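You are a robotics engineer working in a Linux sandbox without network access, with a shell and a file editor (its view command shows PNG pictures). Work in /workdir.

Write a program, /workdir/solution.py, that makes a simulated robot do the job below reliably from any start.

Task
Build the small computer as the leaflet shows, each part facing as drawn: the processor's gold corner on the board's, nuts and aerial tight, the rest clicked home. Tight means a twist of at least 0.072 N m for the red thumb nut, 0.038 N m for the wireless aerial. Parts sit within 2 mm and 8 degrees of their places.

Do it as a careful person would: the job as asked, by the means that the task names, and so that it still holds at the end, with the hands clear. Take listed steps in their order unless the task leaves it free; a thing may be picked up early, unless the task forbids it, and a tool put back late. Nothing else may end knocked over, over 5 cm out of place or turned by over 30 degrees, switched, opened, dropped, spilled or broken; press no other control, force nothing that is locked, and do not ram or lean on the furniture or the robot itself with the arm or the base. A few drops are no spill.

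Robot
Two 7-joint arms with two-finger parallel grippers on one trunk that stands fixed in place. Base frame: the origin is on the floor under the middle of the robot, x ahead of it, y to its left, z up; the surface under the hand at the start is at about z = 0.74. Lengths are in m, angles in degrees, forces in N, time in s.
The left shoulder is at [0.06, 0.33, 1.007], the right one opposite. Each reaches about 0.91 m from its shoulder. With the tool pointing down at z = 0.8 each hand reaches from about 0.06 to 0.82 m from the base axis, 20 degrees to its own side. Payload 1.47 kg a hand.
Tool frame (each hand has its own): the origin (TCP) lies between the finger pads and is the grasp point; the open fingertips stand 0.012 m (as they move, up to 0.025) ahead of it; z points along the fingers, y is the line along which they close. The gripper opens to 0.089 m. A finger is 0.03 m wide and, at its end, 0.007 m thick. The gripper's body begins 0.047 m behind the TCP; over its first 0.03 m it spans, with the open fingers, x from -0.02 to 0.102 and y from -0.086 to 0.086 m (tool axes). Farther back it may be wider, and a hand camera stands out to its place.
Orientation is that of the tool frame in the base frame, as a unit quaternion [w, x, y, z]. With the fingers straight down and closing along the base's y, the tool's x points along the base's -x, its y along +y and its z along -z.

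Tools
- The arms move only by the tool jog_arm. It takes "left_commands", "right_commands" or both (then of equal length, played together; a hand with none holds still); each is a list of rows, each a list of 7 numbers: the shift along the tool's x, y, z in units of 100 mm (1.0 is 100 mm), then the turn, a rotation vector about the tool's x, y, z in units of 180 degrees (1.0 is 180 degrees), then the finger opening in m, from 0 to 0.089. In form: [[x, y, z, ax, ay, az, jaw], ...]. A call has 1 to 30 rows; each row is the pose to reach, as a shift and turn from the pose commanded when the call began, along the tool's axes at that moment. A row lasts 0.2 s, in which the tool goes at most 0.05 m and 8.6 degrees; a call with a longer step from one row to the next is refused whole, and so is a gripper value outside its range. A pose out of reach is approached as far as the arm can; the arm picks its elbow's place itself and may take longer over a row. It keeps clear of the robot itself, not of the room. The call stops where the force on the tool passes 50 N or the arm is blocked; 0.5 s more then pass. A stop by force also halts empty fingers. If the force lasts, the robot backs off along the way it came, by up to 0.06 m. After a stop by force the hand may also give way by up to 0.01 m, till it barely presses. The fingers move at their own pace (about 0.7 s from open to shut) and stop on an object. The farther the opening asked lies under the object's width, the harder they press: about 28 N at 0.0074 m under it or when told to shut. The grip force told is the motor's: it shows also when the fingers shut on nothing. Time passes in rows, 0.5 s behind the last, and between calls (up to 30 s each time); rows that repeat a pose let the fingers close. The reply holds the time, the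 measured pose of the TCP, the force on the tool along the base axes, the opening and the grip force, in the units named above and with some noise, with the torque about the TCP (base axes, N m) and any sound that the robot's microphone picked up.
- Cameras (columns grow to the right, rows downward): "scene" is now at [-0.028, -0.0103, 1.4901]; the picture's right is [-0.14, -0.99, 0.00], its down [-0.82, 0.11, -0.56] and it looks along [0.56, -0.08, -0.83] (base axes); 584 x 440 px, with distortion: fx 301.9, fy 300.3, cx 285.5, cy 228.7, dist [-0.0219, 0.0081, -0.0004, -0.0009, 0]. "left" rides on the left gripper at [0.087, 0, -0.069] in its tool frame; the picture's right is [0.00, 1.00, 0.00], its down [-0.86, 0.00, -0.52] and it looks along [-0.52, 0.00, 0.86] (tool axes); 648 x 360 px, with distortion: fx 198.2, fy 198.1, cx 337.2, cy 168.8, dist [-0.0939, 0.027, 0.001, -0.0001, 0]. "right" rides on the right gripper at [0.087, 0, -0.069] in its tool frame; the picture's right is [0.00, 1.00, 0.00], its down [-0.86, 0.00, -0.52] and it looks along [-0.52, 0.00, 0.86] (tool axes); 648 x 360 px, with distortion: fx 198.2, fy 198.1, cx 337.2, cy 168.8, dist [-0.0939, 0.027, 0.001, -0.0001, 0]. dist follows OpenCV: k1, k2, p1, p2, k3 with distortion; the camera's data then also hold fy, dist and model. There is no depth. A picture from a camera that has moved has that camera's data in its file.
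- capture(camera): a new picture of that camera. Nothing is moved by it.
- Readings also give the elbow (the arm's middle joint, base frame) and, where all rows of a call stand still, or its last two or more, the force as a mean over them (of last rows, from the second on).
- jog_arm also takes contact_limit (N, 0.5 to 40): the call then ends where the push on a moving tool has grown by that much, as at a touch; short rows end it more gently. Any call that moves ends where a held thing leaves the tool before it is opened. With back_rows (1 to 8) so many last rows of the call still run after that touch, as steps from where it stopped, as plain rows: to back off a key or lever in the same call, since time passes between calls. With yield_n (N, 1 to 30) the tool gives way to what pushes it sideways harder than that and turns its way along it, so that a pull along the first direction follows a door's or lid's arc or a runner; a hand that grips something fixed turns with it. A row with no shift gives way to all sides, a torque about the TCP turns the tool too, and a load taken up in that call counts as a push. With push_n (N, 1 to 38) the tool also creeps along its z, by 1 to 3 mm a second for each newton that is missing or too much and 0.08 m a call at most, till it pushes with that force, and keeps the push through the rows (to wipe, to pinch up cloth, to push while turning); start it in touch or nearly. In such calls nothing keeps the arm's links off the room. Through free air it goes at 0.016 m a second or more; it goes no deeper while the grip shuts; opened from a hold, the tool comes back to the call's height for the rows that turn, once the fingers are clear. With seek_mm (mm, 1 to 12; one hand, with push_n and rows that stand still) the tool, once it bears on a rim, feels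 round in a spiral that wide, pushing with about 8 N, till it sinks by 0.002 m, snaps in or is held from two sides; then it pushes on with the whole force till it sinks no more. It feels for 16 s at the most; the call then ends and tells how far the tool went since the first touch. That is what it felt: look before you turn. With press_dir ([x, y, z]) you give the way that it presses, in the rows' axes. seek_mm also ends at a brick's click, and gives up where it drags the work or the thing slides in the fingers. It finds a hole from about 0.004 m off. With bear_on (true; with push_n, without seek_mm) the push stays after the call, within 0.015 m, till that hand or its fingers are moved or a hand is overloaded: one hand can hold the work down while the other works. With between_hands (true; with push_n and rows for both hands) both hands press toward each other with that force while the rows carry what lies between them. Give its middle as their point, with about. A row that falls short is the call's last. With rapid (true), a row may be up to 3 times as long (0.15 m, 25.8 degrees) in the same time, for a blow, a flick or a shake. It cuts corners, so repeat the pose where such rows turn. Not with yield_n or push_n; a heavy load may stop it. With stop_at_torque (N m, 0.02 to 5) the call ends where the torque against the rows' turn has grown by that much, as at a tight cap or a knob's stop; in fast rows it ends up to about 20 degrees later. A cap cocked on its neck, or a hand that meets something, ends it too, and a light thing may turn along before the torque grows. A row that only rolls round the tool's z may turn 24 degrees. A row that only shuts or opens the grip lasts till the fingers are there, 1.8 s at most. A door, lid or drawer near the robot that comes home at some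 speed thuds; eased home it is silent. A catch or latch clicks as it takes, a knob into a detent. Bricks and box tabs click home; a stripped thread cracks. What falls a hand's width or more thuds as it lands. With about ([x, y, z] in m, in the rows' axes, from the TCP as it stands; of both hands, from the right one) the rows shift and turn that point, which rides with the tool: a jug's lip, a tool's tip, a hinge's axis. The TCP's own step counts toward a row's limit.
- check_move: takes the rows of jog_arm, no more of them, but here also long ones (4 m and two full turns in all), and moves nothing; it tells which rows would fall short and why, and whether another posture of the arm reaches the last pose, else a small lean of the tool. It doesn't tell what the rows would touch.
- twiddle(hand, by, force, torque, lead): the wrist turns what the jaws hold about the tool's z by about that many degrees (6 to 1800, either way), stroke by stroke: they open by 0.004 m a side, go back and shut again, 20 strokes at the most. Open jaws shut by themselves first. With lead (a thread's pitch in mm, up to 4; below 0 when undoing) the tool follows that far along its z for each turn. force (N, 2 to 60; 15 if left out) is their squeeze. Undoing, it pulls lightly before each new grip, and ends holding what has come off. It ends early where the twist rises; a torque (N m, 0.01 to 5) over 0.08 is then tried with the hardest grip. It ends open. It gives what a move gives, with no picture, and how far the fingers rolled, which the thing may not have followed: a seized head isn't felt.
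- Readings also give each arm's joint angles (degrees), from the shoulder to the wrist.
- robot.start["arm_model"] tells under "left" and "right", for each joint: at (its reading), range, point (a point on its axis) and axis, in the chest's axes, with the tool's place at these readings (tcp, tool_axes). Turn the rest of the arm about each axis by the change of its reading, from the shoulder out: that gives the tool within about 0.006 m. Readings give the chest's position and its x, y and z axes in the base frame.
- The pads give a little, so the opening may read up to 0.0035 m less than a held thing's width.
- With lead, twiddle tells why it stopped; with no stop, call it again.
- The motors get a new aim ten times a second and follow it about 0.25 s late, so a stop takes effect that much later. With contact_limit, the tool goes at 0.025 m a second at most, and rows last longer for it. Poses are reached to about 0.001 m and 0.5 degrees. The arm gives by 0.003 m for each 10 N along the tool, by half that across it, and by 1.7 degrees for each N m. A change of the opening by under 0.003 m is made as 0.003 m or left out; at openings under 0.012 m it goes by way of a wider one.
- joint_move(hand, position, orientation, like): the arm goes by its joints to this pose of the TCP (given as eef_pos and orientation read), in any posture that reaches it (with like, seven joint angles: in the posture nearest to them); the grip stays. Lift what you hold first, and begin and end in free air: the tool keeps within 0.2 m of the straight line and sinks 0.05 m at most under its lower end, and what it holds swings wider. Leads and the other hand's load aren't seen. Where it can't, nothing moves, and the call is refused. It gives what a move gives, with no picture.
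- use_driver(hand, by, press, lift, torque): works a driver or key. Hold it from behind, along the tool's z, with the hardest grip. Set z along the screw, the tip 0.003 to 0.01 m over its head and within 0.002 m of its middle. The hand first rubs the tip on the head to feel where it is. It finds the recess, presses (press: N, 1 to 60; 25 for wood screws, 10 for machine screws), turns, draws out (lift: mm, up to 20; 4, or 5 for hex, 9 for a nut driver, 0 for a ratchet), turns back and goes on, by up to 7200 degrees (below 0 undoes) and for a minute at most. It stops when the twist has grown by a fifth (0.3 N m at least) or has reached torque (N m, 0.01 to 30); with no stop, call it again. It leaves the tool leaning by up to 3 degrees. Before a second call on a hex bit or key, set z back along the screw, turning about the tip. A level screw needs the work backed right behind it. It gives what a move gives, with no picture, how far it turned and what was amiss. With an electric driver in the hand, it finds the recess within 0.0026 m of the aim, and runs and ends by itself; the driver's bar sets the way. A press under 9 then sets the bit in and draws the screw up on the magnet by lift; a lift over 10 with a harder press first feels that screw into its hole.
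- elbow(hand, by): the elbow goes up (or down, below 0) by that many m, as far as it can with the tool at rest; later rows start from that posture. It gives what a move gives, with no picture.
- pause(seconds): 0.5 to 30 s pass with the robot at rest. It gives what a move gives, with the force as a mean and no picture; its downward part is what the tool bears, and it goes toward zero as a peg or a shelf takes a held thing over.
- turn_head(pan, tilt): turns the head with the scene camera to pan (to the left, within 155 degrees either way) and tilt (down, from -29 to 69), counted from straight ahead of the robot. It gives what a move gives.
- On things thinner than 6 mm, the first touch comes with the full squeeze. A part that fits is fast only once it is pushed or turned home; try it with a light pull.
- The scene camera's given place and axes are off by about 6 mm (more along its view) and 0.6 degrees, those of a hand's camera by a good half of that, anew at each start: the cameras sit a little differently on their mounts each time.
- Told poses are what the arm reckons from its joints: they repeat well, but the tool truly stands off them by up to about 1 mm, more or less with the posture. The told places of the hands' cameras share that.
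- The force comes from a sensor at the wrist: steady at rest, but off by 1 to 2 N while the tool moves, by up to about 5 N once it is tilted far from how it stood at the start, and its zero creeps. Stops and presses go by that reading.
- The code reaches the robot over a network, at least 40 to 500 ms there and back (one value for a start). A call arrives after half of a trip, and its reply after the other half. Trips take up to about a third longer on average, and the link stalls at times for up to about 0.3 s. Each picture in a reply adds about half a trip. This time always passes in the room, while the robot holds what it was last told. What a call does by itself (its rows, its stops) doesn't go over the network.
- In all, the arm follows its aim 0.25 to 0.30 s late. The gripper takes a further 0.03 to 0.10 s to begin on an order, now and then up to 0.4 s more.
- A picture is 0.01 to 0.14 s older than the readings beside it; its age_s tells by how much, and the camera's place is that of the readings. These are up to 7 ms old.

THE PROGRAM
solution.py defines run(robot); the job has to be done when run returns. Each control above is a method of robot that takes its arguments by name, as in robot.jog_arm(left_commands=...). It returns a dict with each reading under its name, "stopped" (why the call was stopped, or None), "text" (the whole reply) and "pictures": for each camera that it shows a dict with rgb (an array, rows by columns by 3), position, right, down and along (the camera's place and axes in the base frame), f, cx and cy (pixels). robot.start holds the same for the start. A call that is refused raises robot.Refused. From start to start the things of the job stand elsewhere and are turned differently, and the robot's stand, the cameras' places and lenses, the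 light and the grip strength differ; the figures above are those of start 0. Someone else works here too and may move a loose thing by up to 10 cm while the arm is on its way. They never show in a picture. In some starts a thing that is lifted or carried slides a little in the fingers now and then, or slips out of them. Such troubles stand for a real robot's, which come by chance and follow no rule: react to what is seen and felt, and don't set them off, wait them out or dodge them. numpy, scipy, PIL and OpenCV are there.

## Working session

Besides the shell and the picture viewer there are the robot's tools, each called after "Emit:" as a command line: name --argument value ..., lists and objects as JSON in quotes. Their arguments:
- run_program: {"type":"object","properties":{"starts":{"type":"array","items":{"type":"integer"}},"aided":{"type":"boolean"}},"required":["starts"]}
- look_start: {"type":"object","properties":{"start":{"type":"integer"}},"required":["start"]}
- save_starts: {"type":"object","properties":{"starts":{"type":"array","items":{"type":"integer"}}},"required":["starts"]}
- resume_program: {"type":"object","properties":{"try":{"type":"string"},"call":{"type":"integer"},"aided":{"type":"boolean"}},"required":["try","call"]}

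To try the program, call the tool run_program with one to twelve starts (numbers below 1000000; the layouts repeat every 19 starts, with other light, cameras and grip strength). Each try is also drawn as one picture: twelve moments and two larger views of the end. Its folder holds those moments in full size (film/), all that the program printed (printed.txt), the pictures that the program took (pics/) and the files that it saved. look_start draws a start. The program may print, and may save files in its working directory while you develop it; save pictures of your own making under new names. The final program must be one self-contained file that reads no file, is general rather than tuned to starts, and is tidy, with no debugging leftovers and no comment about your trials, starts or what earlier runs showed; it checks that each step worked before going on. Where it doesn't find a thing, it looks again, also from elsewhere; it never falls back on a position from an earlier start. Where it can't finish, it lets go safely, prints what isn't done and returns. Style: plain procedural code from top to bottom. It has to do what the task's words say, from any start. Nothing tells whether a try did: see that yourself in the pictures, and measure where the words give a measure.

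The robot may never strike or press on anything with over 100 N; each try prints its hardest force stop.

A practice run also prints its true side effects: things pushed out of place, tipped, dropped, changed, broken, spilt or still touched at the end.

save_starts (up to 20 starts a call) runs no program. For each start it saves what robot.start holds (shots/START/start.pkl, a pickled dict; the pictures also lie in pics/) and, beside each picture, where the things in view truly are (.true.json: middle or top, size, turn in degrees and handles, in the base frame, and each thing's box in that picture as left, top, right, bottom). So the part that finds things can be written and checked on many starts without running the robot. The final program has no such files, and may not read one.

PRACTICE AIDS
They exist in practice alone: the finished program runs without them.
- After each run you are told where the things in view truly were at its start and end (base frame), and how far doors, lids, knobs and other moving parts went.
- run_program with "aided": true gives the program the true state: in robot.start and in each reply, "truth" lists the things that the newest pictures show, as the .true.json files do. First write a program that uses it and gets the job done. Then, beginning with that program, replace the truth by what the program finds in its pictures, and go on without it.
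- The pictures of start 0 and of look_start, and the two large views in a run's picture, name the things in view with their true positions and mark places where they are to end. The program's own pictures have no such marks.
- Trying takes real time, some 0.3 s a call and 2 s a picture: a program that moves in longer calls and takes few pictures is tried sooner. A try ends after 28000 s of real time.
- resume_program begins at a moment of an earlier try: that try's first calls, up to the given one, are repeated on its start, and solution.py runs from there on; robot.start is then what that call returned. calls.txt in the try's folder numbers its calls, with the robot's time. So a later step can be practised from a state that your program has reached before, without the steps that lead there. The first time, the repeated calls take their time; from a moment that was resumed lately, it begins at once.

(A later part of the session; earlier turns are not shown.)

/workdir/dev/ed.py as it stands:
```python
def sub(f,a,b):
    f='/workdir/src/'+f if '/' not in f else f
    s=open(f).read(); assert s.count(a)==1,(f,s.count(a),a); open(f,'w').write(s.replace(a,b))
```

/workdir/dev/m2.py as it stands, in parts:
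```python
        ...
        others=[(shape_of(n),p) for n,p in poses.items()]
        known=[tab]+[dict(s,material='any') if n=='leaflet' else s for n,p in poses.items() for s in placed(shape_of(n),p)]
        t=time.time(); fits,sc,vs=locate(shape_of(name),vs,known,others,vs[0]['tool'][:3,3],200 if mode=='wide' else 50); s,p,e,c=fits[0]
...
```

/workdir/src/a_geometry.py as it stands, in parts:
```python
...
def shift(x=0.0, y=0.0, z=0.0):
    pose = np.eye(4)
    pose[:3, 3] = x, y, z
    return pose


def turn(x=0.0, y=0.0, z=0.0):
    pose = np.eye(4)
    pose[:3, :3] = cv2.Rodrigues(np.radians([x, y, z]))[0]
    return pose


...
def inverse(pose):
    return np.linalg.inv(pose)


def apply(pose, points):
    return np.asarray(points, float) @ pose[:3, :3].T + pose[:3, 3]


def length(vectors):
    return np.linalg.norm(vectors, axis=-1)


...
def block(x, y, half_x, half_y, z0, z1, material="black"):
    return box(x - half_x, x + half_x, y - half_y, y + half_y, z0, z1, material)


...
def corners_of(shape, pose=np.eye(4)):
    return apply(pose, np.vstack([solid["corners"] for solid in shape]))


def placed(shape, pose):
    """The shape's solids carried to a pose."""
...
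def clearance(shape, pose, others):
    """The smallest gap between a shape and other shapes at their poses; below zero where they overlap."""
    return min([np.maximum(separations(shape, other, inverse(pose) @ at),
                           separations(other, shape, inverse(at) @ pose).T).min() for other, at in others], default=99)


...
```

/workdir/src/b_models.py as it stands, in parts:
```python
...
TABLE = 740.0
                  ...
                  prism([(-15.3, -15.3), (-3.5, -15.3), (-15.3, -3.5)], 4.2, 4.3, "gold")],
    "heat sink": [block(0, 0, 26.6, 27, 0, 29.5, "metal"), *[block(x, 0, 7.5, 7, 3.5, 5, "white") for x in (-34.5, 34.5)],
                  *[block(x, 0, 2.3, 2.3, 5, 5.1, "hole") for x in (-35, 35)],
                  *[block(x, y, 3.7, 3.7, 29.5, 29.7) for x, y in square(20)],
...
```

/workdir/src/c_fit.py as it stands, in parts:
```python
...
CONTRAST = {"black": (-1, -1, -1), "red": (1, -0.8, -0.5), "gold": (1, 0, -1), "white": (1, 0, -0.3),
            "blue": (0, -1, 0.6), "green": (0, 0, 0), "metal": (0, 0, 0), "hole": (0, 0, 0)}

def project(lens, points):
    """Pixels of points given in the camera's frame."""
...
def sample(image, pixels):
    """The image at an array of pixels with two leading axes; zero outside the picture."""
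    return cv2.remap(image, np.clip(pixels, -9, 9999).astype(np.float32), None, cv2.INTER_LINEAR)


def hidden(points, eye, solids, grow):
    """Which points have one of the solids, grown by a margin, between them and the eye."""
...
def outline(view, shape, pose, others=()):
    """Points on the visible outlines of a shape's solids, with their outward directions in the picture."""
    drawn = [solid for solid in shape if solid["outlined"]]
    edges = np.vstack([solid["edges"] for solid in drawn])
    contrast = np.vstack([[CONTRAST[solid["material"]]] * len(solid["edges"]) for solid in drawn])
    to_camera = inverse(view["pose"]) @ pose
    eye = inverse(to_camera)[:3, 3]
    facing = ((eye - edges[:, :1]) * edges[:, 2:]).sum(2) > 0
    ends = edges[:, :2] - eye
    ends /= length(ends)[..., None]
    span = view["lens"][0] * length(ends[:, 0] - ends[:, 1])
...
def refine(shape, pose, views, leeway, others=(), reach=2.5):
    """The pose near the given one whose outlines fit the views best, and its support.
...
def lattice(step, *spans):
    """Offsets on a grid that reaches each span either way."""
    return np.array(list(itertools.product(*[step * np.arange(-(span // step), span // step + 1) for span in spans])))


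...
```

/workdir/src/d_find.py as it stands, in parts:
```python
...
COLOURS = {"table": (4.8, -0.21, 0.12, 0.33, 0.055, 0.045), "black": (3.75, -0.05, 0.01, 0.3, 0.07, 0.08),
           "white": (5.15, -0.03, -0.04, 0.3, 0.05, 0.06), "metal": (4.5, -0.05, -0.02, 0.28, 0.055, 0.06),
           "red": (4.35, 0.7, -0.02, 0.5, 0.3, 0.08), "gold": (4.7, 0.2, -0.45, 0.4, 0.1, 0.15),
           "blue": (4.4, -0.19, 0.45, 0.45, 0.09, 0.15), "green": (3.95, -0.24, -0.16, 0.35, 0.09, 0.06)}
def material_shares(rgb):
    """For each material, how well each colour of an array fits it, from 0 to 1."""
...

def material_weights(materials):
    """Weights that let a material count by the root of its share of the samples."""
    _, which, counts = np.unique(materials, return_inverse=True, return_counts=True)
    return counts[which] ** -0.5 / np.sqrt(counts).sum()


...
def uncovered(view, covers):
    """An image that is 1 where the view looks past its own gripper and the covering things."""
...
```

View /workdir/pics/a.png

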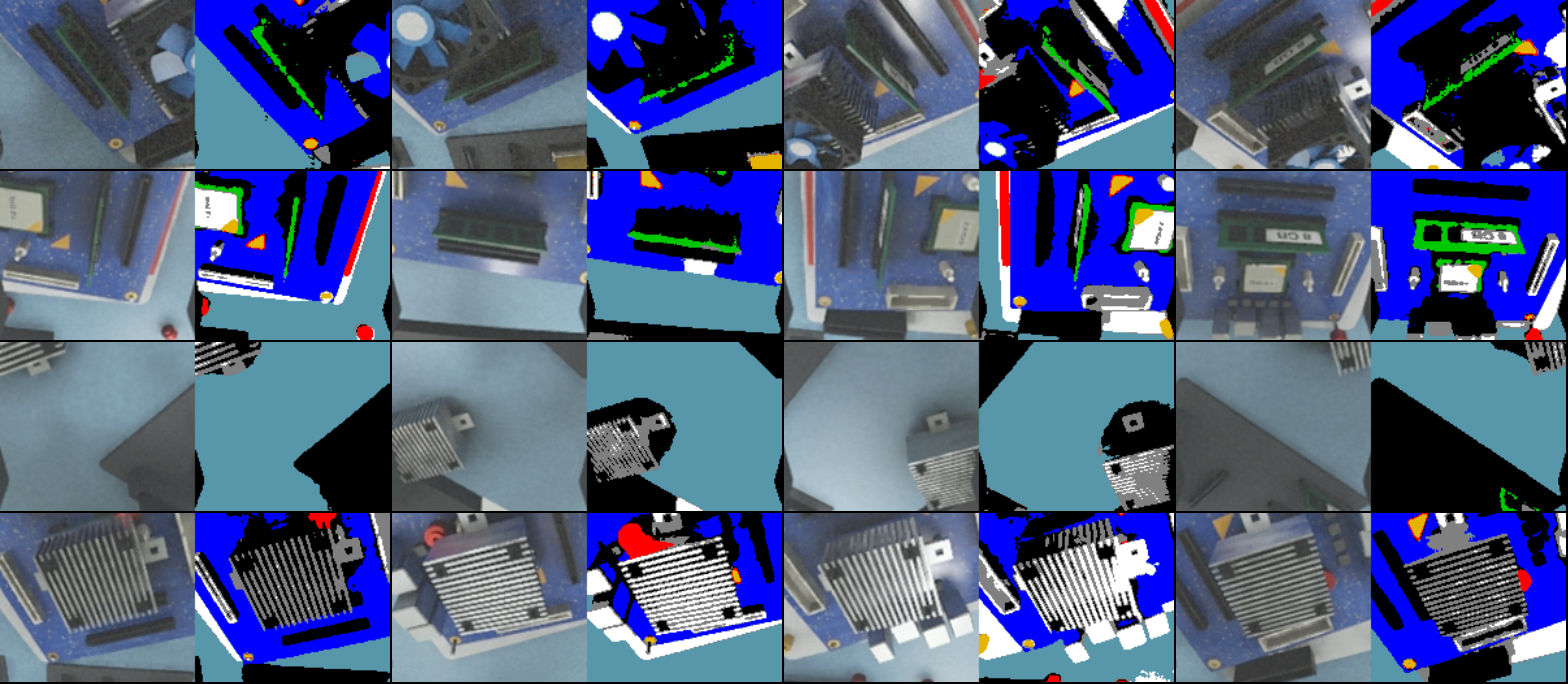

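```bash
cd /workdir && python3 - <<'E'
import sys; sys.path.insert(0,'dev')
from ed import sub
sub('b_models.py','''[block(0, 0, 26.6, 27, 0, 29.5, "metal"), *[block(x, 0, 7.5, 7, 3.5, 5, "white") for x in (-34.5, 34.5)],
''','''[block(0, 0, 26.6, 27, 0, 29.3, "any"), block(0, 0, 26.6, 27, 29.3, 29.5, "metal"),
                  *[block(x, 0, 7.5, 7, 3.5, 5, "white") for x in (-34.5, 34.5)],
''')
sub('c_fit.py','"hole": (0, 0, 0)}','"hole": (0, 0, 0), "any": (0, 0, 0)}')
E
cat > dev/n_find.py <<'E'

MATERIALS = [*COLOURS, "hole", "any", "edge"]
FLIPS = np.array([turn(*vector) for vector in Rotation.create_group("O").as_rotvec(degrees=True)])
SIGHT_LINES = np.array([line / length(line) for line in lattice(1, 2, 2, 2) + [0.05, 0.03, 0.04] if abs(line).max() > 1.5])


def skin_of(shape, count):
    """Points spread over a shape's surface, their normals, materials and weights. Small patches get extra points."""
    corners = corners_of(shape)
    points = np.random.default_rng(0).uniform(corners.min(0) - 0.5, corners.max(0) + 0.5, (60000, 3))
    gaps = np.array([(solid["normals"] @ points.T - solid["limits"][:, None]).max(0) for solid in shape])
    skin = np.flatnonzero(abs(gaps.min(0) - 0.25) < 0.25)[:3000]
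    solids = [shape[k] for k in gaps.argmin(0)[skin]]
    normals = np.array([solid["normals"][(solid["normals"] @ point - solid["limits"]).argmax()]
                        for solid, point in zip(solids, points[skin])])
    points = points[skin] - gaps.min(0)[skin, None] * normals
    materials = np.array([MATERIALS.index(solid["material"]) for solid in solids])
    share = np.bincount(materials)[materials]
    keep = np.argsort(np.arange(len(skin)) * np.sqrt(share))[:count]
    return points[keep], normals[keep], materials[keep], 4 * share[keep] ** 0.35 / (share[keep] ** 0.35).sum()


def samples_of(shape, count):
    """Points on a shape's surface and edges, with the weight of each as seen along each sight line."""
    points, normals, materials, weights = skin_of(shape, count)
    edges = np.vstack([solid["edges"] for solid in shape if solid["outlined"]])
    ends = np.r_[0, np.cumsum(length(edges[:, 1] - edges[:, 0]) * length(edges[:, 2] - edges[:, 3]) ** 0.5)]
    along, edge = np.modf(np.interp((np.arange(count) + 0.5) / count * ends[-1], ends, np.arange(len(ends))))
    edges = edges[edge.astype(int)]
    sharp = length(edges[:, 2] - edges[:, 3]) ** 0.5
    points = np.vstack([points, edges[:, 0] + along[:, None] * (edges[:, 1] - edges[:, 0])])
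    weights = np.r_[weights, 2.8 * EW / sharp / sharp.sum()]
    return {"points": np.float32(points), "materials": np.r_[materials, [MATERIALS.index("edge")] * count],
            "normals": np.float32([np.vstack([normals, edges[:, 2]]), np.vstack([normals, edges[:, 3]])]),
            "weights": np.float32([weights * ~hidden(points, 150 * line, shape, -0.05) for line in SIGHT_LINES])}


def rays_of(view):
    """For each pixel, the step in the base frame that goes one unit deeper into the picture."""
    fx, fy, cx, cy = view["lens"][:4]
    pixels = np.float32(np.indices(view["image"].shape[:2])[::-1].reshape(2, -1).T)
    level = cv2.undistortPoints(pixels[:, None].copy(), np.array([[fx, 0, cx], [0, fy, cy], [0, 0, 1]]), view["lens"][4:])
    return np.c_[level[:, 0], np.ones(len(level))] @ view["pose"][:3, :3].T


def first_hits2(solids, eye, rays):
    depth, material = np.full(len(rays), 9999.0), np.full(len(rays), MATERIALS.index("any"))
    units = np.float32(rays / length(rays)[:, None])
    for solid in solids:
        middle = solid["middle"] - eye
        near = np.flatnonzero(middle @ middle - (units @ np.float32(middle)) ** 2 < solid["radius"] ** 2)
        start, slope = solid["normals"] @ eye - solid["limits"], solid["normals"] @ rays[near].T + 1e-9
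        reach = -start[:, None] / slope
        enter, leave = np.where(slope < 0, reach, 0).max(0), np.where(slope > 0, reach, 9999).min(0)
        hit = enter < np.minimum(leave, depth[near])
        depth[near[hit]], material[near[hit]] = enter[hit], MATERIALS.index(solid["material"])
    return depth, material

EW = 1.0
def surprises(view, known):
    """For each material, how much each pixel speaks for it being there on top of the known solids, and their depth."""
    size = view["image"].shape[:2]
    depth, expected = (part.reshape(size) for part in first_hits2(known, view["pose"][:3, 3], rays_of(view)))
    shares, blurred = (material_shares(cv2.GaussianBlur(view["image"], (0, 0), blur)) for blur in (0.5, 1.5))
    shares.update(metal=np.maximum(blurred["metal"], blurred["white"]), white=np.maximum(shares["white"], 0.8 * shares["metal"]))
    shade = 0.5 * shares["black"]
    shares = np.array([*shares.values(), shares["black"], np.ones(size, np.float32)])
    usual = np.max([share * cv2.dilate(np.uint8(expected == k), np.ones((5, 5))) for k, share in enumerate(shares)], 0)
    shares = np.maximum(shares, shade)
    evidence = shares * (1.05 - usual) - (1 - shares) * (0.3 + 0.7 * usual)
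    evidence[-1] *= 0.3
    slope = np.hypot(*map(length, view["slopes"])) / (cv2.blur(view["image"].mean(2), (3, 3)) + 20) * 100
    slope = slope / (slope + 15)
    ridge = 4 * (slope - cv2.GaussianBlur(slope, (0, 0), 3))
    old = cv2.morphologyEx(np.uint8(expected), cv2.MORPH_GRADIENT, np.ones((5, 5))) > 0
    ridge = np.where(old | (expected == MATERIALS.index("any")), ridge * (1 - 0.8 * cv2.erode(usual, np.ones((5, 5)))), ridge)
    return {"evidence": np.float32(np.r_[evidence, [ridge]] * uncovered(view, ())), "depth": cv2.dilate(np.float32(depth), np.ones((3, 3))) + 2}


def evidence_for(samples, poses, views):
    """How much the views speak for a sampled shape at each of the poses."""
    points, normals, materials, score = samples["points"], samples["normals"], samples["materials"], 0
    for view in views:
        to_camera = np.float32(inverse(view["pose"]) @ poses)
        seen = points @ to_camera[:, :3, :3].transpose(0, 2, 1) + to_camera[:, None, :3, 3]
        eyes = inverse(to_camera)[:, :3, 3]
        facing = (eyes @ normals.transpose(0, 2, 1) - (points * normals).sum(2)[:, None]) / length(eyes)[:, None]
        weight = np.where(materials == MATERIALS.index("edge"), facing[0] * facing[1] < 0, np.maximum(facing[0], 0))
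        weight *= samples["weights"][(eyes @ SIGHT_LINES.T).argmax(1)]
        pixels = project(np.float32(view["lens"]), seen)
        free = seen[..., 2] < sample(view["depth"], pixels)
        pixels[..., 1] += materials * len(view["depth"])
        score += (weight * free * sample(view["evidence"].reshape(-1, view["depth"].shape[1]), pixels)).sum(1)
    return score / len(views)


def random_poses(rng, count, spread, angle):
    poses = np.tile(np.eye(4), (count, 1, 1))
    poses[:, :3, 3] = rng.normal(0, spread, (count, 3))
    poses[:, :3, :3] = Rotation.from_rotvec(rng.normal(0, angle, (count, 3)), degrees=True).as_matrix()
    return poses


def climb(samples, poses, views, counts, rng):
    """Moves the best of the poses by ever smaller random steps to where the views speak more for them."""
    size, scores = length(samples["points"]).mean(), evidence_for(samples, poses, views)
    for count, wander in zip(counts, np.geomspace(1, 0.15, len(counts))):
        steps = np.r_[[np.eye(4)], random_poses(rng, 7, size * wander / 5, 0), random_poses(rng, 8, size * wander / 12, 18 * wander)]
        trials = poses[np.argsort(-scores)[:int(count)], None] @ steps
        scores = evidence_for(samples, trials.reshape(-1, 4, 4), views).reshape(len(trials), -1)
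        poses, scores = trials[np.arange(len(trials)), scores.argmax(1)], scores.max(1)
    return poses[np.argsort(-scores)]


def hunt(shape, views, spots):
    """Poses of a shape, in any turn, that account for what the views show besides the known things; best first."""
    rng = np.random.default_rng(0)
    coarse, fine = samples_of(shape, 100), samples_of(shape, 400)
    votes = 0
    for view in views:
        seen = apply(inverse(view["pose"]), spots).reshape(-1, 100, 3)
        pixels = project(view["lens"], seen)
        best = cv2.blur(view["evidence"][np.unique(coarse["materials"])[:-1]].max(0), (3, 3))
        votes += (sample(best, pixels) * (seen[..., 2] < sample(view["depth"], pixels))).ravel()
    spots = spots[np.argsort(-votes)[:len(spots) // 100]]
    poses = random_poses(rng, 8000, length(coarse["points"]).mean() / 3, 999)
    poses[::2, :3, :3] = [(turn(z=yaw) @ FLIPS[k % 24 * (k % 48 < 24)] @ inverse(FLIPS[0]))[:3, :3] for k, yaw in enumerate(rng.uniform(0, 360, 4000))]
    poses[:, :3, 3] += spots[(rng.random(len(poses)) ** 3 * len(spots)).astype(int)]
    poses = climb(coarse, poses, views, np.geomspace(400, 30, 16), rng)
    poses = climb(fine, poses, views, np.geomspace(30, 4, 8), rng)
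    return climb(fine, np.r_[poses[0] @ FLIPS, poses[1:]], views, np.geomspace(27, 6, 14), rng), fine


def locate(shape, views, known, others, place, span):
    views = [dict(view, **surprises(view, known)) for view in views]
    spots = np.random.default_rng(0).uniform([-span, -span, 0], [span, span, 100], (200000, 3)) + [*place[:2], TABLE]
    middle = shift(*(corners_of(shape).min(0) + corners_of(shape).max(0)) / 2)
    centred = placed(shape, inverse(middle))
    poses, fine = hunt(centred, views, spots)
    fits = []
    near = [thing for thing in others if clearance(centred[:1], poses[0], [thing]) < 60]
    for pose in poses:
        found, edges = refine(centred, pose, views, [3, 3, 3, 10, 10, 10], near, 2)
        colours = evidence_for(fine, found[None], views)[0]
        fits.append((edges + colours, found @ inverse(middle), edges, colours))
    return sorted(fits, key=lambda fit: -fit[0]), evidence_for(fine, poses, views), views
E
cd dev; export OMP_NUM_THREADS=1; rm /tmp/found*; (python3 m2.py 9 > /tmp/o9 2>&1 &) ; python3 m2.py 13 > /tmp/o13; sleep 20; paste <(cut -c1-62 /tmp/o13) /tmp/o9
```

```text
13 w spacer 4 h1.58 e0.97 c1.44 5s err 0.4 tilt 90/90	9 w spacer 4 h1.44 e0.96 c1.32 5s err 0.5 tilt 94/90
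13 c spacer 4 h1.92 e0.98 c1.91 5s err 0.1 tilt 90/90	9 c spacer 4 h1.67 e0.93 c1.61 5s err 0.5 tilt 89/90
13 w nut 1 h1.52 e0.75 c1.44 5s err 0.8 tilt 132/47	9 w nut 1 h1.38 e0.78 c1.33 5s err 0.9 tilt 92/90
13 c nut 1 h1.45 e0.91 c1.27 5s err 0.5 tilt 47/47	9 c nut 1 h1.31 e0.77 c1.31 5s err 0.7 tilt 89/90
13 w nut 2 h1.34 e0.63 c1.26 5s err 1.5 tilt 125/173	9 w nut 2 h1.48 e0.56 c1.42 5s err 2.7 tilt 132/0
13 c nut 2 h1.12 e0.77 c1.01 5s err 2.6 tilt 5/173	9 c nut 2 h1.36 e0.97 c1.35 6s err 0.6 tilt 1/0
13 w nut 3 h1.43 e0.68 c1.35 5s err 0.6 tilt 112/180	9 w nut 3 h1.43 e0.54 c1.32 6s err 3.7 tilt 121/0
13 c nut 3 h1.29 e0.67 c1.24 5s err 0.8 tilt 177/180	9 c nut 3 h1.39 e0.84 c1.38 5s err 1.7 tilt 2/0
13 w nut 4 h1.52 e0.70 c1.45 5s err 2.4 tilt 120/0	9 w nut 4 h1.36 e0.58 c1.33 5s err 2.1 tilt 134/0
13 c nut 4 h1.45 e0.99 c1.44 5s err 0.7 tilt 1/0	9 c nut 4 h1.37 e0.95 c1.36 5s err 0.3 tilt 0/0
13 w processo h1.59 e0.68 c1.57 5s err 0.5 tilt 12/11	9 w processo h1.50 e0.62 c1.49 5s err 1.3 tilt 4/7
13 c processo h1.60 e0.80 c1.60 5s err 0.3 tilt 11/11	9 c processo h1.53 e0.78 c1.53 5s err 1.3 tilt 6/7
13 w heat sin h0.79 e0.82 c0.79 5s err 0.9 tilt 3/3	9 w heat sin h1.05 e0.77 c1.04 5s err 2.0 tilt 2/0
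13 c heat sin h0.70 e0.74 c0.69 5s err 0.7 tilt 3/3	9 c heat sin h0.79 e0.70 c0.82 5s err 2.0 tilt 0/0
13 w fan h1.16 e0.69 c1.15 5s err 0.9 tilt 4/3	9 w fan h1.87 e0.95 c1.86 5s err 1.3 tilt 1/0
13 c fan h1.25 e0.67 c1.24 5s err 0.5 tilt 3/3	9 c fan h1.88 e0.97 c1.88 4s err 1.6 tilt 0/0
13 w memory 1 h0.26 e0.37 c0.21 5s err 37.4 tilt 105/10	9 w memory 1 h0.30 e0.63 c0.26 5s err 3.2 tilt 8/7
13 c memory 1 h0.39 e0.50 c0.40 5s err 0.6 tilt 10/10	9 c memory 1 h0.43 e0.58 c0.41 5s err 2.0 tilt 9/7
13 w memory 2 h1.10 e0.98 c1.09 5s err 0.2 tilt 64/62	9 w memory 2 h1.30 e0.96 c1.29 5s err 1.9 tilt 96/95
13 c memory 2 h1.11 e0.92 c1.12 5s err 0.2 tilt 63/62	9 c memory 2 h1.43 e0.87 c1.41 5s err 2.0 tilt 95/95
13 w power mo h0.70 e0.76 c0.65 5s err 57.8 tilt 126/7	9 w graphics h1.20 e0.64 c1.17 5s err 1.5 tilt 72/73
13 c power mo h0.75 e0.83 c0.75 5s err 1.1 tilt 7/7	9 c graphics h1.10 e0.69 c1.10 5s err 1.3 tilt 72/73
13 w aerial h1.30 e0.67 c1.31 4s tilt 92	9 w power mo h0.43 e0.73 c0.42 4s err 1.4 tilt 17/17
13 w drive h1.35 e0.47 c1.35 4s tilt 80	9 c power mo h0.57 e0.83 c0.56 5s err 1.8 tilt 18/17
	9 w aerial h1.05 e0.75 c1.06 4s tilt 1
	9 w drive h0.97 e0.36 c0.87 4s err 1.5 tilt 96/96
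	9 c drive h0.94 e0.41 c1.04 4s err 1.7 tilt 96/96
```

```bash
cd /workdir && ls -la . src dev runs | head -150 && wc -l src/*.py dev/*.py
```

```text
.:
total 108
drwxr-xr-x  8 agent agent  4096 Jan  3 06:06 .
drwxr-xr-x 22 root  root   4096 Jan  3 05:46 ..
drwxr-xr-x  2 agent agent  4096 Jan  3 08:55 dev
drwxr-xr-x  2 agent agent  4096 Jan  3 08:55 pics
drwxr-xr-x 43 agent agent  4096 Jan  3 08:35 runs
drwxr-xr-x 21 agent agent  4096 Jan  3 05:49 shots
-rw-r--r--  1 agent agent 72617 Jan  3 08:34 solution.py
drwxr-xr-x  2 agent agent  4096 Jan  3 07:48 src
drwxr-xr-x  3 agent agent  4096 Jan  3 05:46 start0

dev:
total 192
drwxr-xr-x 2 agent agent 4096 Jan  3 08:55 .
drwxr-xr-x 8 agent agent 4096 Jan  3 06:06 ..
-rw-r--r-- 1 agent agent 1857 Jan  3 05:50 base0.py
-rw-r--r-- 1 agent agent 1818 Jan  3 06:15 c1.py
-rw-r--r-- 1 agent agent 2183 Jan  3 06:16 c2.py
-rw-r--r-- 1 agent agent 9263 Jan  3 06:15 cal.pkl
-rw-r--r-- 1 agent agent 1697 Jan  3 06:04 cal0.py
-rw-r--r-- 1 agent agent  675 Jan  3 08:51 closes.py
-rw-r--r-- 1 agent agent 2741 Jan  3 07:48 devlog.py
-rw-r--r-- 1 agent agent  456 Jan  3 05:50 e1.py
-rw-r--r-- 1 agent agent  639 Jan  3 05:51 e2.py
-rw-r--r-- 1 agent agent 1270 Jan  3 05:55 e3.py
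-rw-r--r-- 1 agent agent 1572 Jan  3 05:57 e4.py
-rw-r--r-- 1 agent agent 2440 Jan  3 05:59 e5.py
-rw-r--r-- 1 agent agent 1429 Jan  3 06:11 e6.py
-rw-r--r-- 1 agent agent  158 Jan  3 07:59 ed.py
-rw-r--r-- 1 agent agent 1547 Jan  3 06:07 f1.py
-rw-r--r-- 1 agent agent 2180 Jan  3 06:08 f2.py
-rw-r--r-- 1 agent agent 1151 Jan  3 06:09 f3.py
-rw-r--r-- 1 agent agent 1243 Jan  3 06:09 f4.py
-rw-r--r-- 1 agent agent 2148 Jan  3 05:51 g.py
-rw-r--r-- 1 agent agent  644 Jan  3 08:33 joints.py
-rwxr-xr-x 1 agent agent  507 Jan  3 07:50 lg.sh
-rw-r--r-- 1 agent agent  685 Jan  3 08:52 m1.py
-rw-r--r-- 1 agent agent 2370 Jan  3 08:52 m2.py
-rw-r--r-- 1 agent agent  598 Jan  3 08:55 m3.py
-rw-r--r-- 1 agent agent 1128 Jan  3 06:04 meas.py
-rw-r--r-- 1 agent agent  748 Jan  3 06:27 mk.py
-rw-r--r-- 1 agent agent 9220 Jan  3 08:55 n_find.py
-rw-r--r-- 1 agent agent  766 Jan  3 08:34 reach.py
-rw-r--r-- 1 agent agent 1419 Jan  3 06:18 s1.py
-rw-r--r-- 1 agent agent 1224 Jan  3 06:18 s2.py
-rw-r--r-- 1 agent agent 2323 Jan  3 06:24 s3.py
-rw-r--r-- 1 agent agent 5118 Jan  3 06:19 sf.py
-rw-r--r-- 1 agent agent  564 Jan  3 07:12 show.py
-rw-r--r-- 1 agent agent  861 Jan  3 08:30 slips.py
-rw-r--r-- 1 agent agent  907 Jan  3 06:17 t1.py
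-rw-r--r-- 1 agent agent  616 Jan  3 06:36 t2.py
-rw-r--r-- 1 agent agent  893 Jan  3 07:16 t3.py
-rw-r--r-- 1 agent agent 1350 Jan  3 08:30 tr.py
-rw-r--r-- 1 agent agent  968 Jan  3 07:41 x1.py
-rw-r--r-- 1 agent agent   22 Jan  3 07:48 x2.py
-rw-r--r-- 1 agent agent 3245 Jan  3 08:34 x3.py

runs:
total 204
drwxr-xr-x 43 agent agent  4096 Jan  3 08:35 .
drwxr-xr-x  8 agent agent  4096 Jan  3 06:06 ..
drwxr-xr-x  3 agent agent  4096 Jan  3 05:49 002_start1
drwxr-xr-x  4 agent agent  4096 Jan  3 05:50 003_start0
drwxr-xr-x  4 agent agent  4096 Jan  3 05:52 004_start3
drwxr-xr-x  4 agent agent  4096 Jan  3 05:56 005_start3
drwxr-xr-x  4 agent agent  4096 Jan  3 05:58 006_start3
drwxr-xr-x  4 agent agent  4096 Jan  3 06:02 007_start3
drwxr-xr-x  4 agent agent  4096 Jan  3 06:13 008_start3
drwxr-xr-x  4 agent agent  4096 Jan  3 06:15 009_start0
drwxr-xr-x  4 agent agent  4096 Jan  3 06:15 009_start1
drwxr-xr-x  4 agent agent  4096 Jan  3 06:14 009_start2
drwxr-xr-x  4 agent agent  4096 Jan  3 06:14 009_start4
drwxr-xr-x  4 agent agent  4096 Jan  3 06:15 009_start5
drwxr-xr-x  4 agent agent  4096 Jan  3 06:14 009_start6
drwxr-xr-x  4 agent agent  4096 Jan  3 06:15 009_start7
drwxr-xr-x  4 agent agent  4096 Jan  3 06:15 009_start8
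drwxr-xr-x  4 agent agent  4096 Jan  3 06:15 009_start9
drwxr-xr-x  4 agent agent  4096 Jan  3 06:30 010_start3
drwxr-xr-x  3 agent agent  4096 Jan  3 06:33 011_start3
drwxr-xr-x  4 agent agent  4096 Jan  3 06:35 012_start3
drwxr-xr-x  4 agent agent  4096 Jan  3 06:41 013_start3
drwxr-xr-x  4 agent agent  4096 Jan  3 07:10 014_start3
drwxr-xr-x  4 agent agent  4096 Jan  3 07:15 015_start3
drwxr-xr-x  4 agent agent  4096 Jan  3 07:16 016_start3
drwxr-xr-x  4 agent agent  4096 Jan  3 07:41 017_start3
drwxr-xr-x  4 agent agent  4096 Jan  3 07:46 018_start3
drwxr-xr-x  4 agent agent  4096 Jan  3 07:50 019_start3
drwxr-xr-x  4 agent agent  4096 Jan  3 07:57 020_start3
drwxr-xr-x  4 agent agent  4096 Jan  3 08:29 021_start0
drwxr-xr-x  4 agent agent  4096 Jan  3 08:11 021_start1
drwxr-xr-x  4 agent agent  4096 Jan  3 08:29 021_start2
drwxr-xr-x  4 agent agent  4096 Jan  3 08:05 021_start4
drwxr-xr-x  4 agent agent  4096 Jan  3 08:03 021_start5
drwxr-xr-x  4 agent agent  4096 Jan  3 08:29 021_start6
drwxr-xr-x  4 agent agent  4096 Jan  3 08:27 021_start7
drwxr-xr-x  4 agent agent  4096 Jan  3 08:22 021_start8
drwxr-xr-x  4 agent agent  4096 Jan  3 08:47 022_start10
drwxr-xr-x  4 agent agent  4096 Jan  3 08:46 022_start11
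drwxr-xr-x  4 agent agent 12288 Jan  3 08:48 022_start12
drwxr-xr-x  4 agent agent 12288 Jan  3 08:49 022_start13
drwxr-xr-x  4 agent agent 12288 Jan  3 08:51 022_start14
drwxr-xr-x  4 agent agent 12288 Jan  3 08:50 022_start9

src:
total 84
drwxr-xr-x 2 agent agent  4096 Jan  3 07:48 .
drwxr-xr-x 8 agent agent  4096 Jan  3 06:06 ..
-rw-r--r-- 1 agent agent  5639 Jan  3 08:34 a_geometry.py
-rw-r--r-- 1 agent agent  7596 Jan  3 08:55 b_models.py
-rw-r--r-- 1 agent agent 10847 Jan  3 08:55 c_fit.py
-rw-r--r-- 1 agent agent  7205 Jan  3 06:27 d_find.py
-rw-r--r-- 1 agent agent  5741 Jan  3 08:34 e_motion.py
-rw-r--r-- 1 agent agent 12030 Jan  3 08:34 f_world.py
-rw-r--r-- 1 agent agent 10890 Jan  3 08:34 g_pick.py
-rw-r--r-- 1 agent agent  6979 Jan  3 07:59 h_job.py
   156 src/a_geometry.py
   108 src/b_models.py
   205 src/c_fit.py
   130 src/d_find.py
   137 src/e_motion.py
   261 src/f_world.py
   216 src/g_pick.py
   166 src/h_job.py
    37 dev/base0.py
    26 dev/c1.py
    44 dev/c2.py
    27 dev/cal0.py
    12 dev/closes.py
    41 dev/devlog.py
    11 dev/e1.py
    13 dev/e2.py
    24 dev/e3.py
    25 dev/e4.py
    44 dev/e5.py
    25 dev/e6.py
     3 dev/ed.py
    15 dev/f1.py
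    20 dev/f2.py
    12 dev/f3.py
    15 dev/f4.py
    39 dev/g.py
    12 dev/joints.py
    11 dev/m1.py
    33 dev/m2.py
     9 dev/m3.py
    17 dev/meas.py
    10 dev/mk.py
   146 dev/n_find.py
    13 dev/reach.py
    19 dev/s1.py
    22 dev/s2.py
    25 dev/s3.py
    72 dev/sf.py
    10 dev/show.py
    14 dev/slips.py
    15 dev/t1.py
    10 dev/t2.py
    16 dev/t3.py
    17 dev/tr.py
    18 dev/x1.py
     1 dev/x2.py
    44 dev/x3.py
  2346 total
```

```bash
cd /workdir && cat src/a_geometry.py src/b_models.py
```

```text
"""Builds the small computer of the leaflet with a two-armed robot.

Lengths are in mm and angles in degrees. A pose is a 4 x 4 matrix in the base frame.
"""
import contextlib
import itertools

import cv2
import numpy as np
from scipy.spatial.transform import Rotation

# ---------------------------------------------------------------- poses


def shift(x=0.0, y=0.0, z=0.0):
    pose = np.eye(4)
    pose[:3, 3] = x, y, z
    return pose


def turn(x=0.0, y=0.0, z=0.0):
    pose = np.eye(4)
    pose[:3, :3] = cv2.Rodrigues(np.radians([x, y, z]))[0]
    return pose


def from_six(six):
    return shift(*six[:3]) @ turn(*six[3:6])


def to_six(pose):
    return np.r_[pose[:3, 3], Rotation.from_matrix(pose[:3, :3]).as_rotvec(degrees=True)]


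def inverse(pose):
    return np.linalg.inv(pose)


def apply(pose, points):
    return np.asarray(points, float) @ pose[:3, :3].T + pose[:3, 3]


def length(vectors):
    return np.linalg.norm(vectors, axis=-1)


def heading(pose):
    return np.degrees(np.arctan2(pose[1, 0], pose[0, 0]))


def wrap(angle, period=360.0):
    return (angle + period / 2) % period - period / 2


def at_height(pose, z):
    return shift(z=z - pose[2, 3]) @ pose


# ---------------------------------------------------------------- shapes: lists of convex solids


def prism(outline, low, high, material):
    """A convex solid over a counter-clockwise outline."""
    outline = np.array(outline, float)
    count = len(outline)
    foot, top = np.c_[outline, [low] * count], np.c_[outline, [high] * count]
    up = np.tile([0.0, 0.0, 1.0], (count, 1))
    sides = np.cross(np.roll(foot, -1, 0) - foot, up)
    sides /= length(sides)[:, None]
    edges = np.vstack([np.stack([foot, np.roll(foot, -1, 0), sides, -up], 1),
                       np.stack([top, np.roll(top, -1, 0), sides, up], 1),
                       np.stack([foot, top, sides, np.roll(sides, 1, 0)], 1)])
    corners = np.vstack([foot, top])
    return {"edges": edges, "corners": corners, "material": material, "outlined": True,
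            "middle": corners.mean(0), "radius": length(corners - corners.mean(0)).max(),
            "normals": np.vstack([sides, up[0], -up[0]]), "limits": np.r_[(sides * foot).sum(1), high, -low]}


def box(x0, x1, y0, y1, z0, z1, material="black"):
    return prism([(x0, y0), (x1, y0), (x1, y1), (x0, y1)], z0, z1, material)


def block(x, y, half_x, half_y, z0, z1, material="black"):
    return box(x - half_x, x + half_x, y - half_y, y + half_y, z0, z1, material)


def rod(x, y, radius, z0, z1, material="black"):
    angles = np.radians(np.arange(0, 360, 18))
    return prism(np.c_[x + radius * np.cos(angles), y + radius * np.sin(angles)], z0, z1, material)


def plate(half_x, half_y, radius, z0, z1, material="black"):
    """A rectangle with rounded corners."""
    angles = np.radians([90 * quarter + part for quarter in range(4) for part in (0.1, 30, 60, 89.9)])
    ring = np.c_[np.cos(angles), np.sin(angles)]
    return prism(np.sign(ring) * [half_x - radius, half_y - radius] + radius * ring, z0, z1, material)


def faint(solid):
    """A solid whose outline doesn't show clearly in pictures."""
    return dict(solid, outlined=False)


def top_only(solid):
    """A solid whose outline shows clearly only along its top."""
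    return dict(solid, edges=np.split(solid["edges"], 3)[1])


def square(half):
    return [(-half, -half), (half, -half), (half, half), (-half, half)]


def corners_of(shape, pose=np.eye(4)):
    return apply(pose, np.vstack([solid["corners"] for solid in shape]))


def placed(shape, pose):
    """The shape's solids carried to a pose."""
    solids = []
    for solid in shape:
        normals, edges = solid["normals"] @ pose[:3, :3].T, solid["edges"] @ pose[:3, :3].T
        edges[:, :2] += pose[:3, 3]
        solids.append(dict(solid, edges=edges, normals=normals, limits=solid["limits"] + normals @ pose[:3, 3],
                           corners=apply(pose, solid["corners"]), middle=apply(pose, solid["middle"])))
    return solids


def separations(shape, other, pose):
    """For each pair of solids, how far the other's lies outside the best face of the shape's."""
    heights = np.vstack([solid["normals"] for solid in shape]) @ corners_of(other, pose).T
    heights -= np.concatenate([solid["limits"] for solid in shape])[:, None]
    heights = np.minimum.reduceat(heights, np.cumsum([0] + [len(solid["corners"]) for solid in other[:-1]]), 1)
    return np.maximum.reduceat(heights, np.cumsum([0] + [len(solid["limits"]) for solid in shape[:-1]]), 0)


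def clearance(shape, pose, others):
    """The smallest gap between a shape and other shapes at their poses; below zero where they overlap."""
    return min([np.maximum(separations(shape, other, inverse(pose) @ at),
                           separations(other, shape, inverse(at) @ pose).T).min() for other, at in others], default=99)


def tip_depth(opening):
    """How far the fingertips stand ahead of the TCP; they swing on 55 mm links."""
    return np.sqrt(55.0 ** 2 - (opening / 2 - 9.0) ** 2) - 30.3


def gripper_shape(opening):
    tip, half = tip_depth(opening), opening / 2
    solids = [box(-22, 22, -45, 45, -80, -45), box(-38, 38, -52, 52, -220, -80)]
    for side in (-1, 1):
        solids += [block(0, side * (half + 3.7), 15, 3.7, tip - 40, tip),
                   block(0, side * (half + 7), 8.5, 7, tip - 40, tip - 10.5),
                   block(0, side * (half + 10), 17, 10, tip - 60, tip - 36),
                   block(0, side * (half + 16), 12, 12, tip - 70, tip - 42),
                   block(0, side * (half + 26), 10, 16, -100, tip - 56)]
    return solids


# ---------------------------------------------------------------- the kit

TABLE = 740.0
STUDS = [(x - 20, y) for x, y in square(77)]
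PORTS = [(-37.7, -23, 27), (-18.8, -1.4, 29), (2.8, 21.1, 15), (26.2, 39.8, 27)]

# All parts have the frame's axes when they are fitted: x toward the drive's dock, y away from the red stripe.
SHAPES = {
    "frame": [top_only(plate(124.7, 99.6, 8, -5, 0, "white")), box(-85, 45, -96.5, -91.5, 0, 0.2, "red"),
              block(102, -40, 7.9, 39.4, 0, 23), rod(104, 70, 5.5, 0, 12, "gold"), rod(104, 70, 3, 12, 17.5, "gold"),
              *[rod(x, y, 2, 0, 20.5, "metal") for x, y in STUDS]],
    "leaflet": placed([box(-207, 207, 0, 310, -3, 0, "white")], turn(x=61)),
    "holder": [plate(114.8, 84.8, 6, -3, 0), faint(block(98, -20, 7.8, 39.4, 0, 23)),
               faint(block(-65, -64, 37, 3.6, 0, 8)), faint(block(-65, -18, 37, 3.6, 0, 8)),
               faint(block(-85, 48, 8, 28, 0, 8)), faint(block(33, 6, 3.6, 32, 0, 8))],
    "stand": [block(0, 0, 60, 60, -26.6, -23.6), *[block(x, 0, 5, 60, -23.6, -1.6) for x in (-55, 55)]],
    "pedestal": [block(0, 0, 25, 25, -14, -11.5), block(0, 0, 13, 13, -11.5, 0)],
    "spacer": [rod(0, 0, 6.55, 0, 14)],
    "board": [block(0, 0, 85, 85, -1.6, 0, "blue"), *[rod(x, y, 5.1, 0, 0.1, "gold") for x, y in square(77)],
              block(0, 14, 16.6, 16.6, 3.8, 4, "gold"), *[faint(block(x, y + 14, 5.5, 5.5, 0, 3.7)) for x, y in square(17)],
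              prism([(-34.2, -20.1), (-18.8, -20.1), (-34.2, -4.6)], 0, 0.1, "gold"),
              block(0, -40, 36.7, 3.6, 0, 7), block(0, -64, 36.7, 3.6, 0, 7),
              block(-64, 0, 3.6, 30.9, 0, 10, "white"), block(64, 0, 7.2, 27.5, 0, 12.2, "white"),
              *[rod(x, 14, 3.8, 0, 11.5, "white") for x in (-35, 35)],
              *[faint(rod(x, 14, 1.9, 11.5, 20, "white")) for x in (-35, 35)],
              *[block(12.08 * k, 50.8, 3.6, 3.6, 0, 5, "metal") for k in range(-2, 3)],
              *[faint(box(x0, x1, 63, 85, 0, top - 0.2, "metal")) for x0, x1, top in PORTS],
              *[box(x0, x1, 63, 85, top - 0.2, top, "white") for x0, x1, top in PORTS]],
    "nut": [rod(0, 0, 8.05, 3, 13, "red"), rod(0, 0, 5, 0, 3, "red"), rod(0, 0, 2.1, 13, 13.1, "hole")],
    "processor": [block(0, 0, 18.8, 18.8, 0, 1.4, "green"), faint(block(0, 0, 15.3, 15.3, 1.4, 4.1, "white")),
                  block(0, 0, 15.3, 15.3, 4.1, 4.2, "white"),
                  prism([(-15.3, -15.3), (-3.5, -15.3), (-15.3, -3.5)], 4.2, 4.3, "gold")],
    "heat sink": [block(0, 0, 26.6, 27, 0, 29.3, "any"), block(0, 0, 26.6, 27, 29.3, 29.5, "metal"),
                  *[block(x, 0, 7.5, 7, 3.5, 5, "white") for x in (-34.5, 34.5)],
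                  *[block(x, 0, 2.3, 2.3, 5, 5.1, "hole") for x in (-35, 35)],
                  *[block(x, y, 3.7, 3.7, 29.5, 29.7) for x, y in square(20)],
                  *[faint(rod(x, y, 1.7, 29.7, 34.5)) for x, y in square(20)]],
    "fan": [plate(25, 25, 4.9, 0, 14.6), faint(rod(0, 0, 17, 14.6, 14.65, "blue")), rod(0, 0, 6, 14.65, 14.7, "white")],
    "memory": [block(0, 0, 34, 0.7, 3.5, 30, "green"), block(0, 0, 34, 0.7, 0, 3.5, "gold"),
               *[faint(block(x, 0, 5.5, 1.9, 11, 25)) for x in (-23.4, -7.8, 7.8, 23.4)],
               box(-29, 5.1, -2.1, -1.9, 12.6, 23.8, "white")],
    "graphics card": [box(-0.8, 0.8, -50, 55.6, 8, 62.2, "red"), faint(box(-0.8, 0.8, -28, 28, 3.8, 8, "red")),
                      box(-0.8, 0.8, -28, -18, 0, 3.8, "gold"), box(-0.8, 0.8, -14, 28, 0, 3.8, "gold"),
                      box(0.8, 12, -35.9, 29.8, 16.9, 56.8), box(-4.7, 13.8, 55.6, 56.6, 12.1, 70.4, "metal"),
                      box(0.8, 7.4, 44.3, 55.6, 26.3, 41.8, "metal")],
    "power module": [block(0, 0, 4.2, 24.9, 0, 13, "white"), box(-3.6, -1.9, -23, 23, 13, 40, "gold"),
                     faint(box(-1.9, 5.5, -19, 19, 14, 37))],
    "aerial": [rod(0, 0, 6.1, 0, 22), faint(rod(0, 0, 5.6, 22, 36)), rod(0, 0, 4.5, 36, 65), rod(0, 0, 3.9, 65, 100)],
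    "drive": [block(0, 0, 3.3, 34.9, 0, 100), box(3.3, 3.5, -28.5, 28.5, 50.3, 59.5, "green")],
}

LYING_FACE_UP = turn(y=-90)
LYING_FACE_DOWN = turn(y=90)

# How each thing rests on the table, and the step and range of the turns in which to look for it.
RESTS = {"frame": ([shift(z=12)], 6, 360), "board": ([shift(z=26.6)], 6, 360), "holder": ([shift(z=3)], 6, 360),
         "leaflet": ([shift(z=3) @ turn(z=-135)], 3, 90), "spacer": ([shift()], 360, 360), "nut": ([shift()], 360, 360),
         "processor": ([shift(z=14)], 15, 360), "heat sink": ([shift()], 10, 180), "fan": ([shift()], 10, 90),
         "graphics card": ([shift(35, 0, 4) @ LYING_FACE_UP, shift(-35, 0, 13) @ LYING_FACE_DOWN], 10, 360)}

IN_HOLDER = {"memory 1": shift(-65, -64, 3), "memory 2": shift(-65, -18, 3), "power module": shift(-85, 48, 1),
             "aerial": shift(-30, 60, 3), "drive": shift(98, -20, 1)}

# Where a thing looks otherwise from afar than its shape tells: the leaflet's foot and the filled holder.
LOOKS = {"leaflet": [box(-207, 207, 0, 24, 0, 3, "white"), box(-225, 225, 24, 50, 20, 30, "white")],
         "holder": SHAPES["holder"] + [block(-65, -64, 34, 5, 0, 23, "green"), block(-65, -18, 34, 5, 0, 23, "green"),
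                                       block(-87, 48, 4, 23, 0, 25, "gold")]}

# The grips with which parts are fitted: x, y and height of the fingertips in the part, the yaw and the part's width.
GRIPS = {"spacer": [(0, 0, 2.5, yaw, 13) for yaw in range(0, 180, 15)],
         "nut": [(0, 0, 3, yaw, 16) for yaw in range(0, 180, 15)],
         "board": [(0, -52, 0.8, 0, 31.2), (0, -52, 0.8, 90, 73.4)],
         "processor": [(0, 0, -1.5, 0, 37.6), (0, 0, -1.5, 90, 37.6)],
         "heat sink": [(0, 0, 10, 0, 54), (0, 0, 15, 90, 54)],
         "fan": [(0, 0, 2.5, 0, 50), (0, 0, 2.5, 90, 50)],
         "memory": [(0, 0, 15.5, 0, 3.8)],
         "graphics card": [(5.6, 0, 38, 90, 12.8)],
         "power module": [(0.7, 0, 17, 90, 8.6)],
         "aerial": [(0, 0, 48, yaw, 9) for yaw in range(0, 180, 15)],
         "drive": [(0, 0, 66, 90, 7)]}
ROUND = ("spacer", "nut", "aerial")

# Where a lying part can be pinched: a point, the axis along which the fingers close and the width.
PINCHES = {"graphics card": [((6.4, -3, 36.9), 1, 65.7), ((6.4, -3, 36.9), 2, 40), ((6.4, -29, 36.9), 2, 40),
                             ((6.4, 23, 36.9), 2, 40), ((0, -44, 35.1), 2, 54.2), ((0, -24, 31.1), 2, 62.2),
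                             ((0, 22, 31.1), 2, 62.2)]}

# Where a fingertip presses each part home, and the twist in N m to which the screwed ones are tightened.
TOPS = {"processor": (0, 0, 4.3), "heat sink": (0, 0, 29.5), "fan": (0, 0, 14.6), "memory": (0, 0, 30),
        "graphics card": (0, 0, 62.2), "power module": (-2.7, 0, 40), "drive": (0, 0, 100)}
TWISTS = {"nut": 0.12, "aerial": 0.09}

# The leaflet's steps: each part, its seat in the frame, and how far over the seat it begins to enter.
BOARD_SEAT = shift(-20, 0, 15.6)
STEPS = [*[("spacer", shift(x, y), 20.7) for x, y in STUDS],
         ("board", BOARD_SEAT, 6.7),
         *[("nut", shift(x, y, 15.6), 5.1) for x, y in STUDS],
         ("processor", BOARD_SEAT @ shift(0, 14, 3.8), 4.5),
         ("heat sink", BOARD_SEAT @ shift(0, 14, 8.8), 7.7),
         ("fan", BOARD_SEAT @ shift(0, 14, 38.8), 5),
         ("memory", BOARD_SEAT @ shift(0, -40, 2.4), 5),
         ("memory", BOARD_SEAT @ shift(0, -64, 2.4), 5),
         ("graphics card", BOARD_SEAT @ shift(-64, 0, 2.4), 8),
         ("power module", BOARD_SEAT @ shift(64, 0, 2.4), 10.6),
         ("aerial", shift(104, 70, 13.4), 5),
         ("drive", shift(102, -40, 3), 20)]
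```

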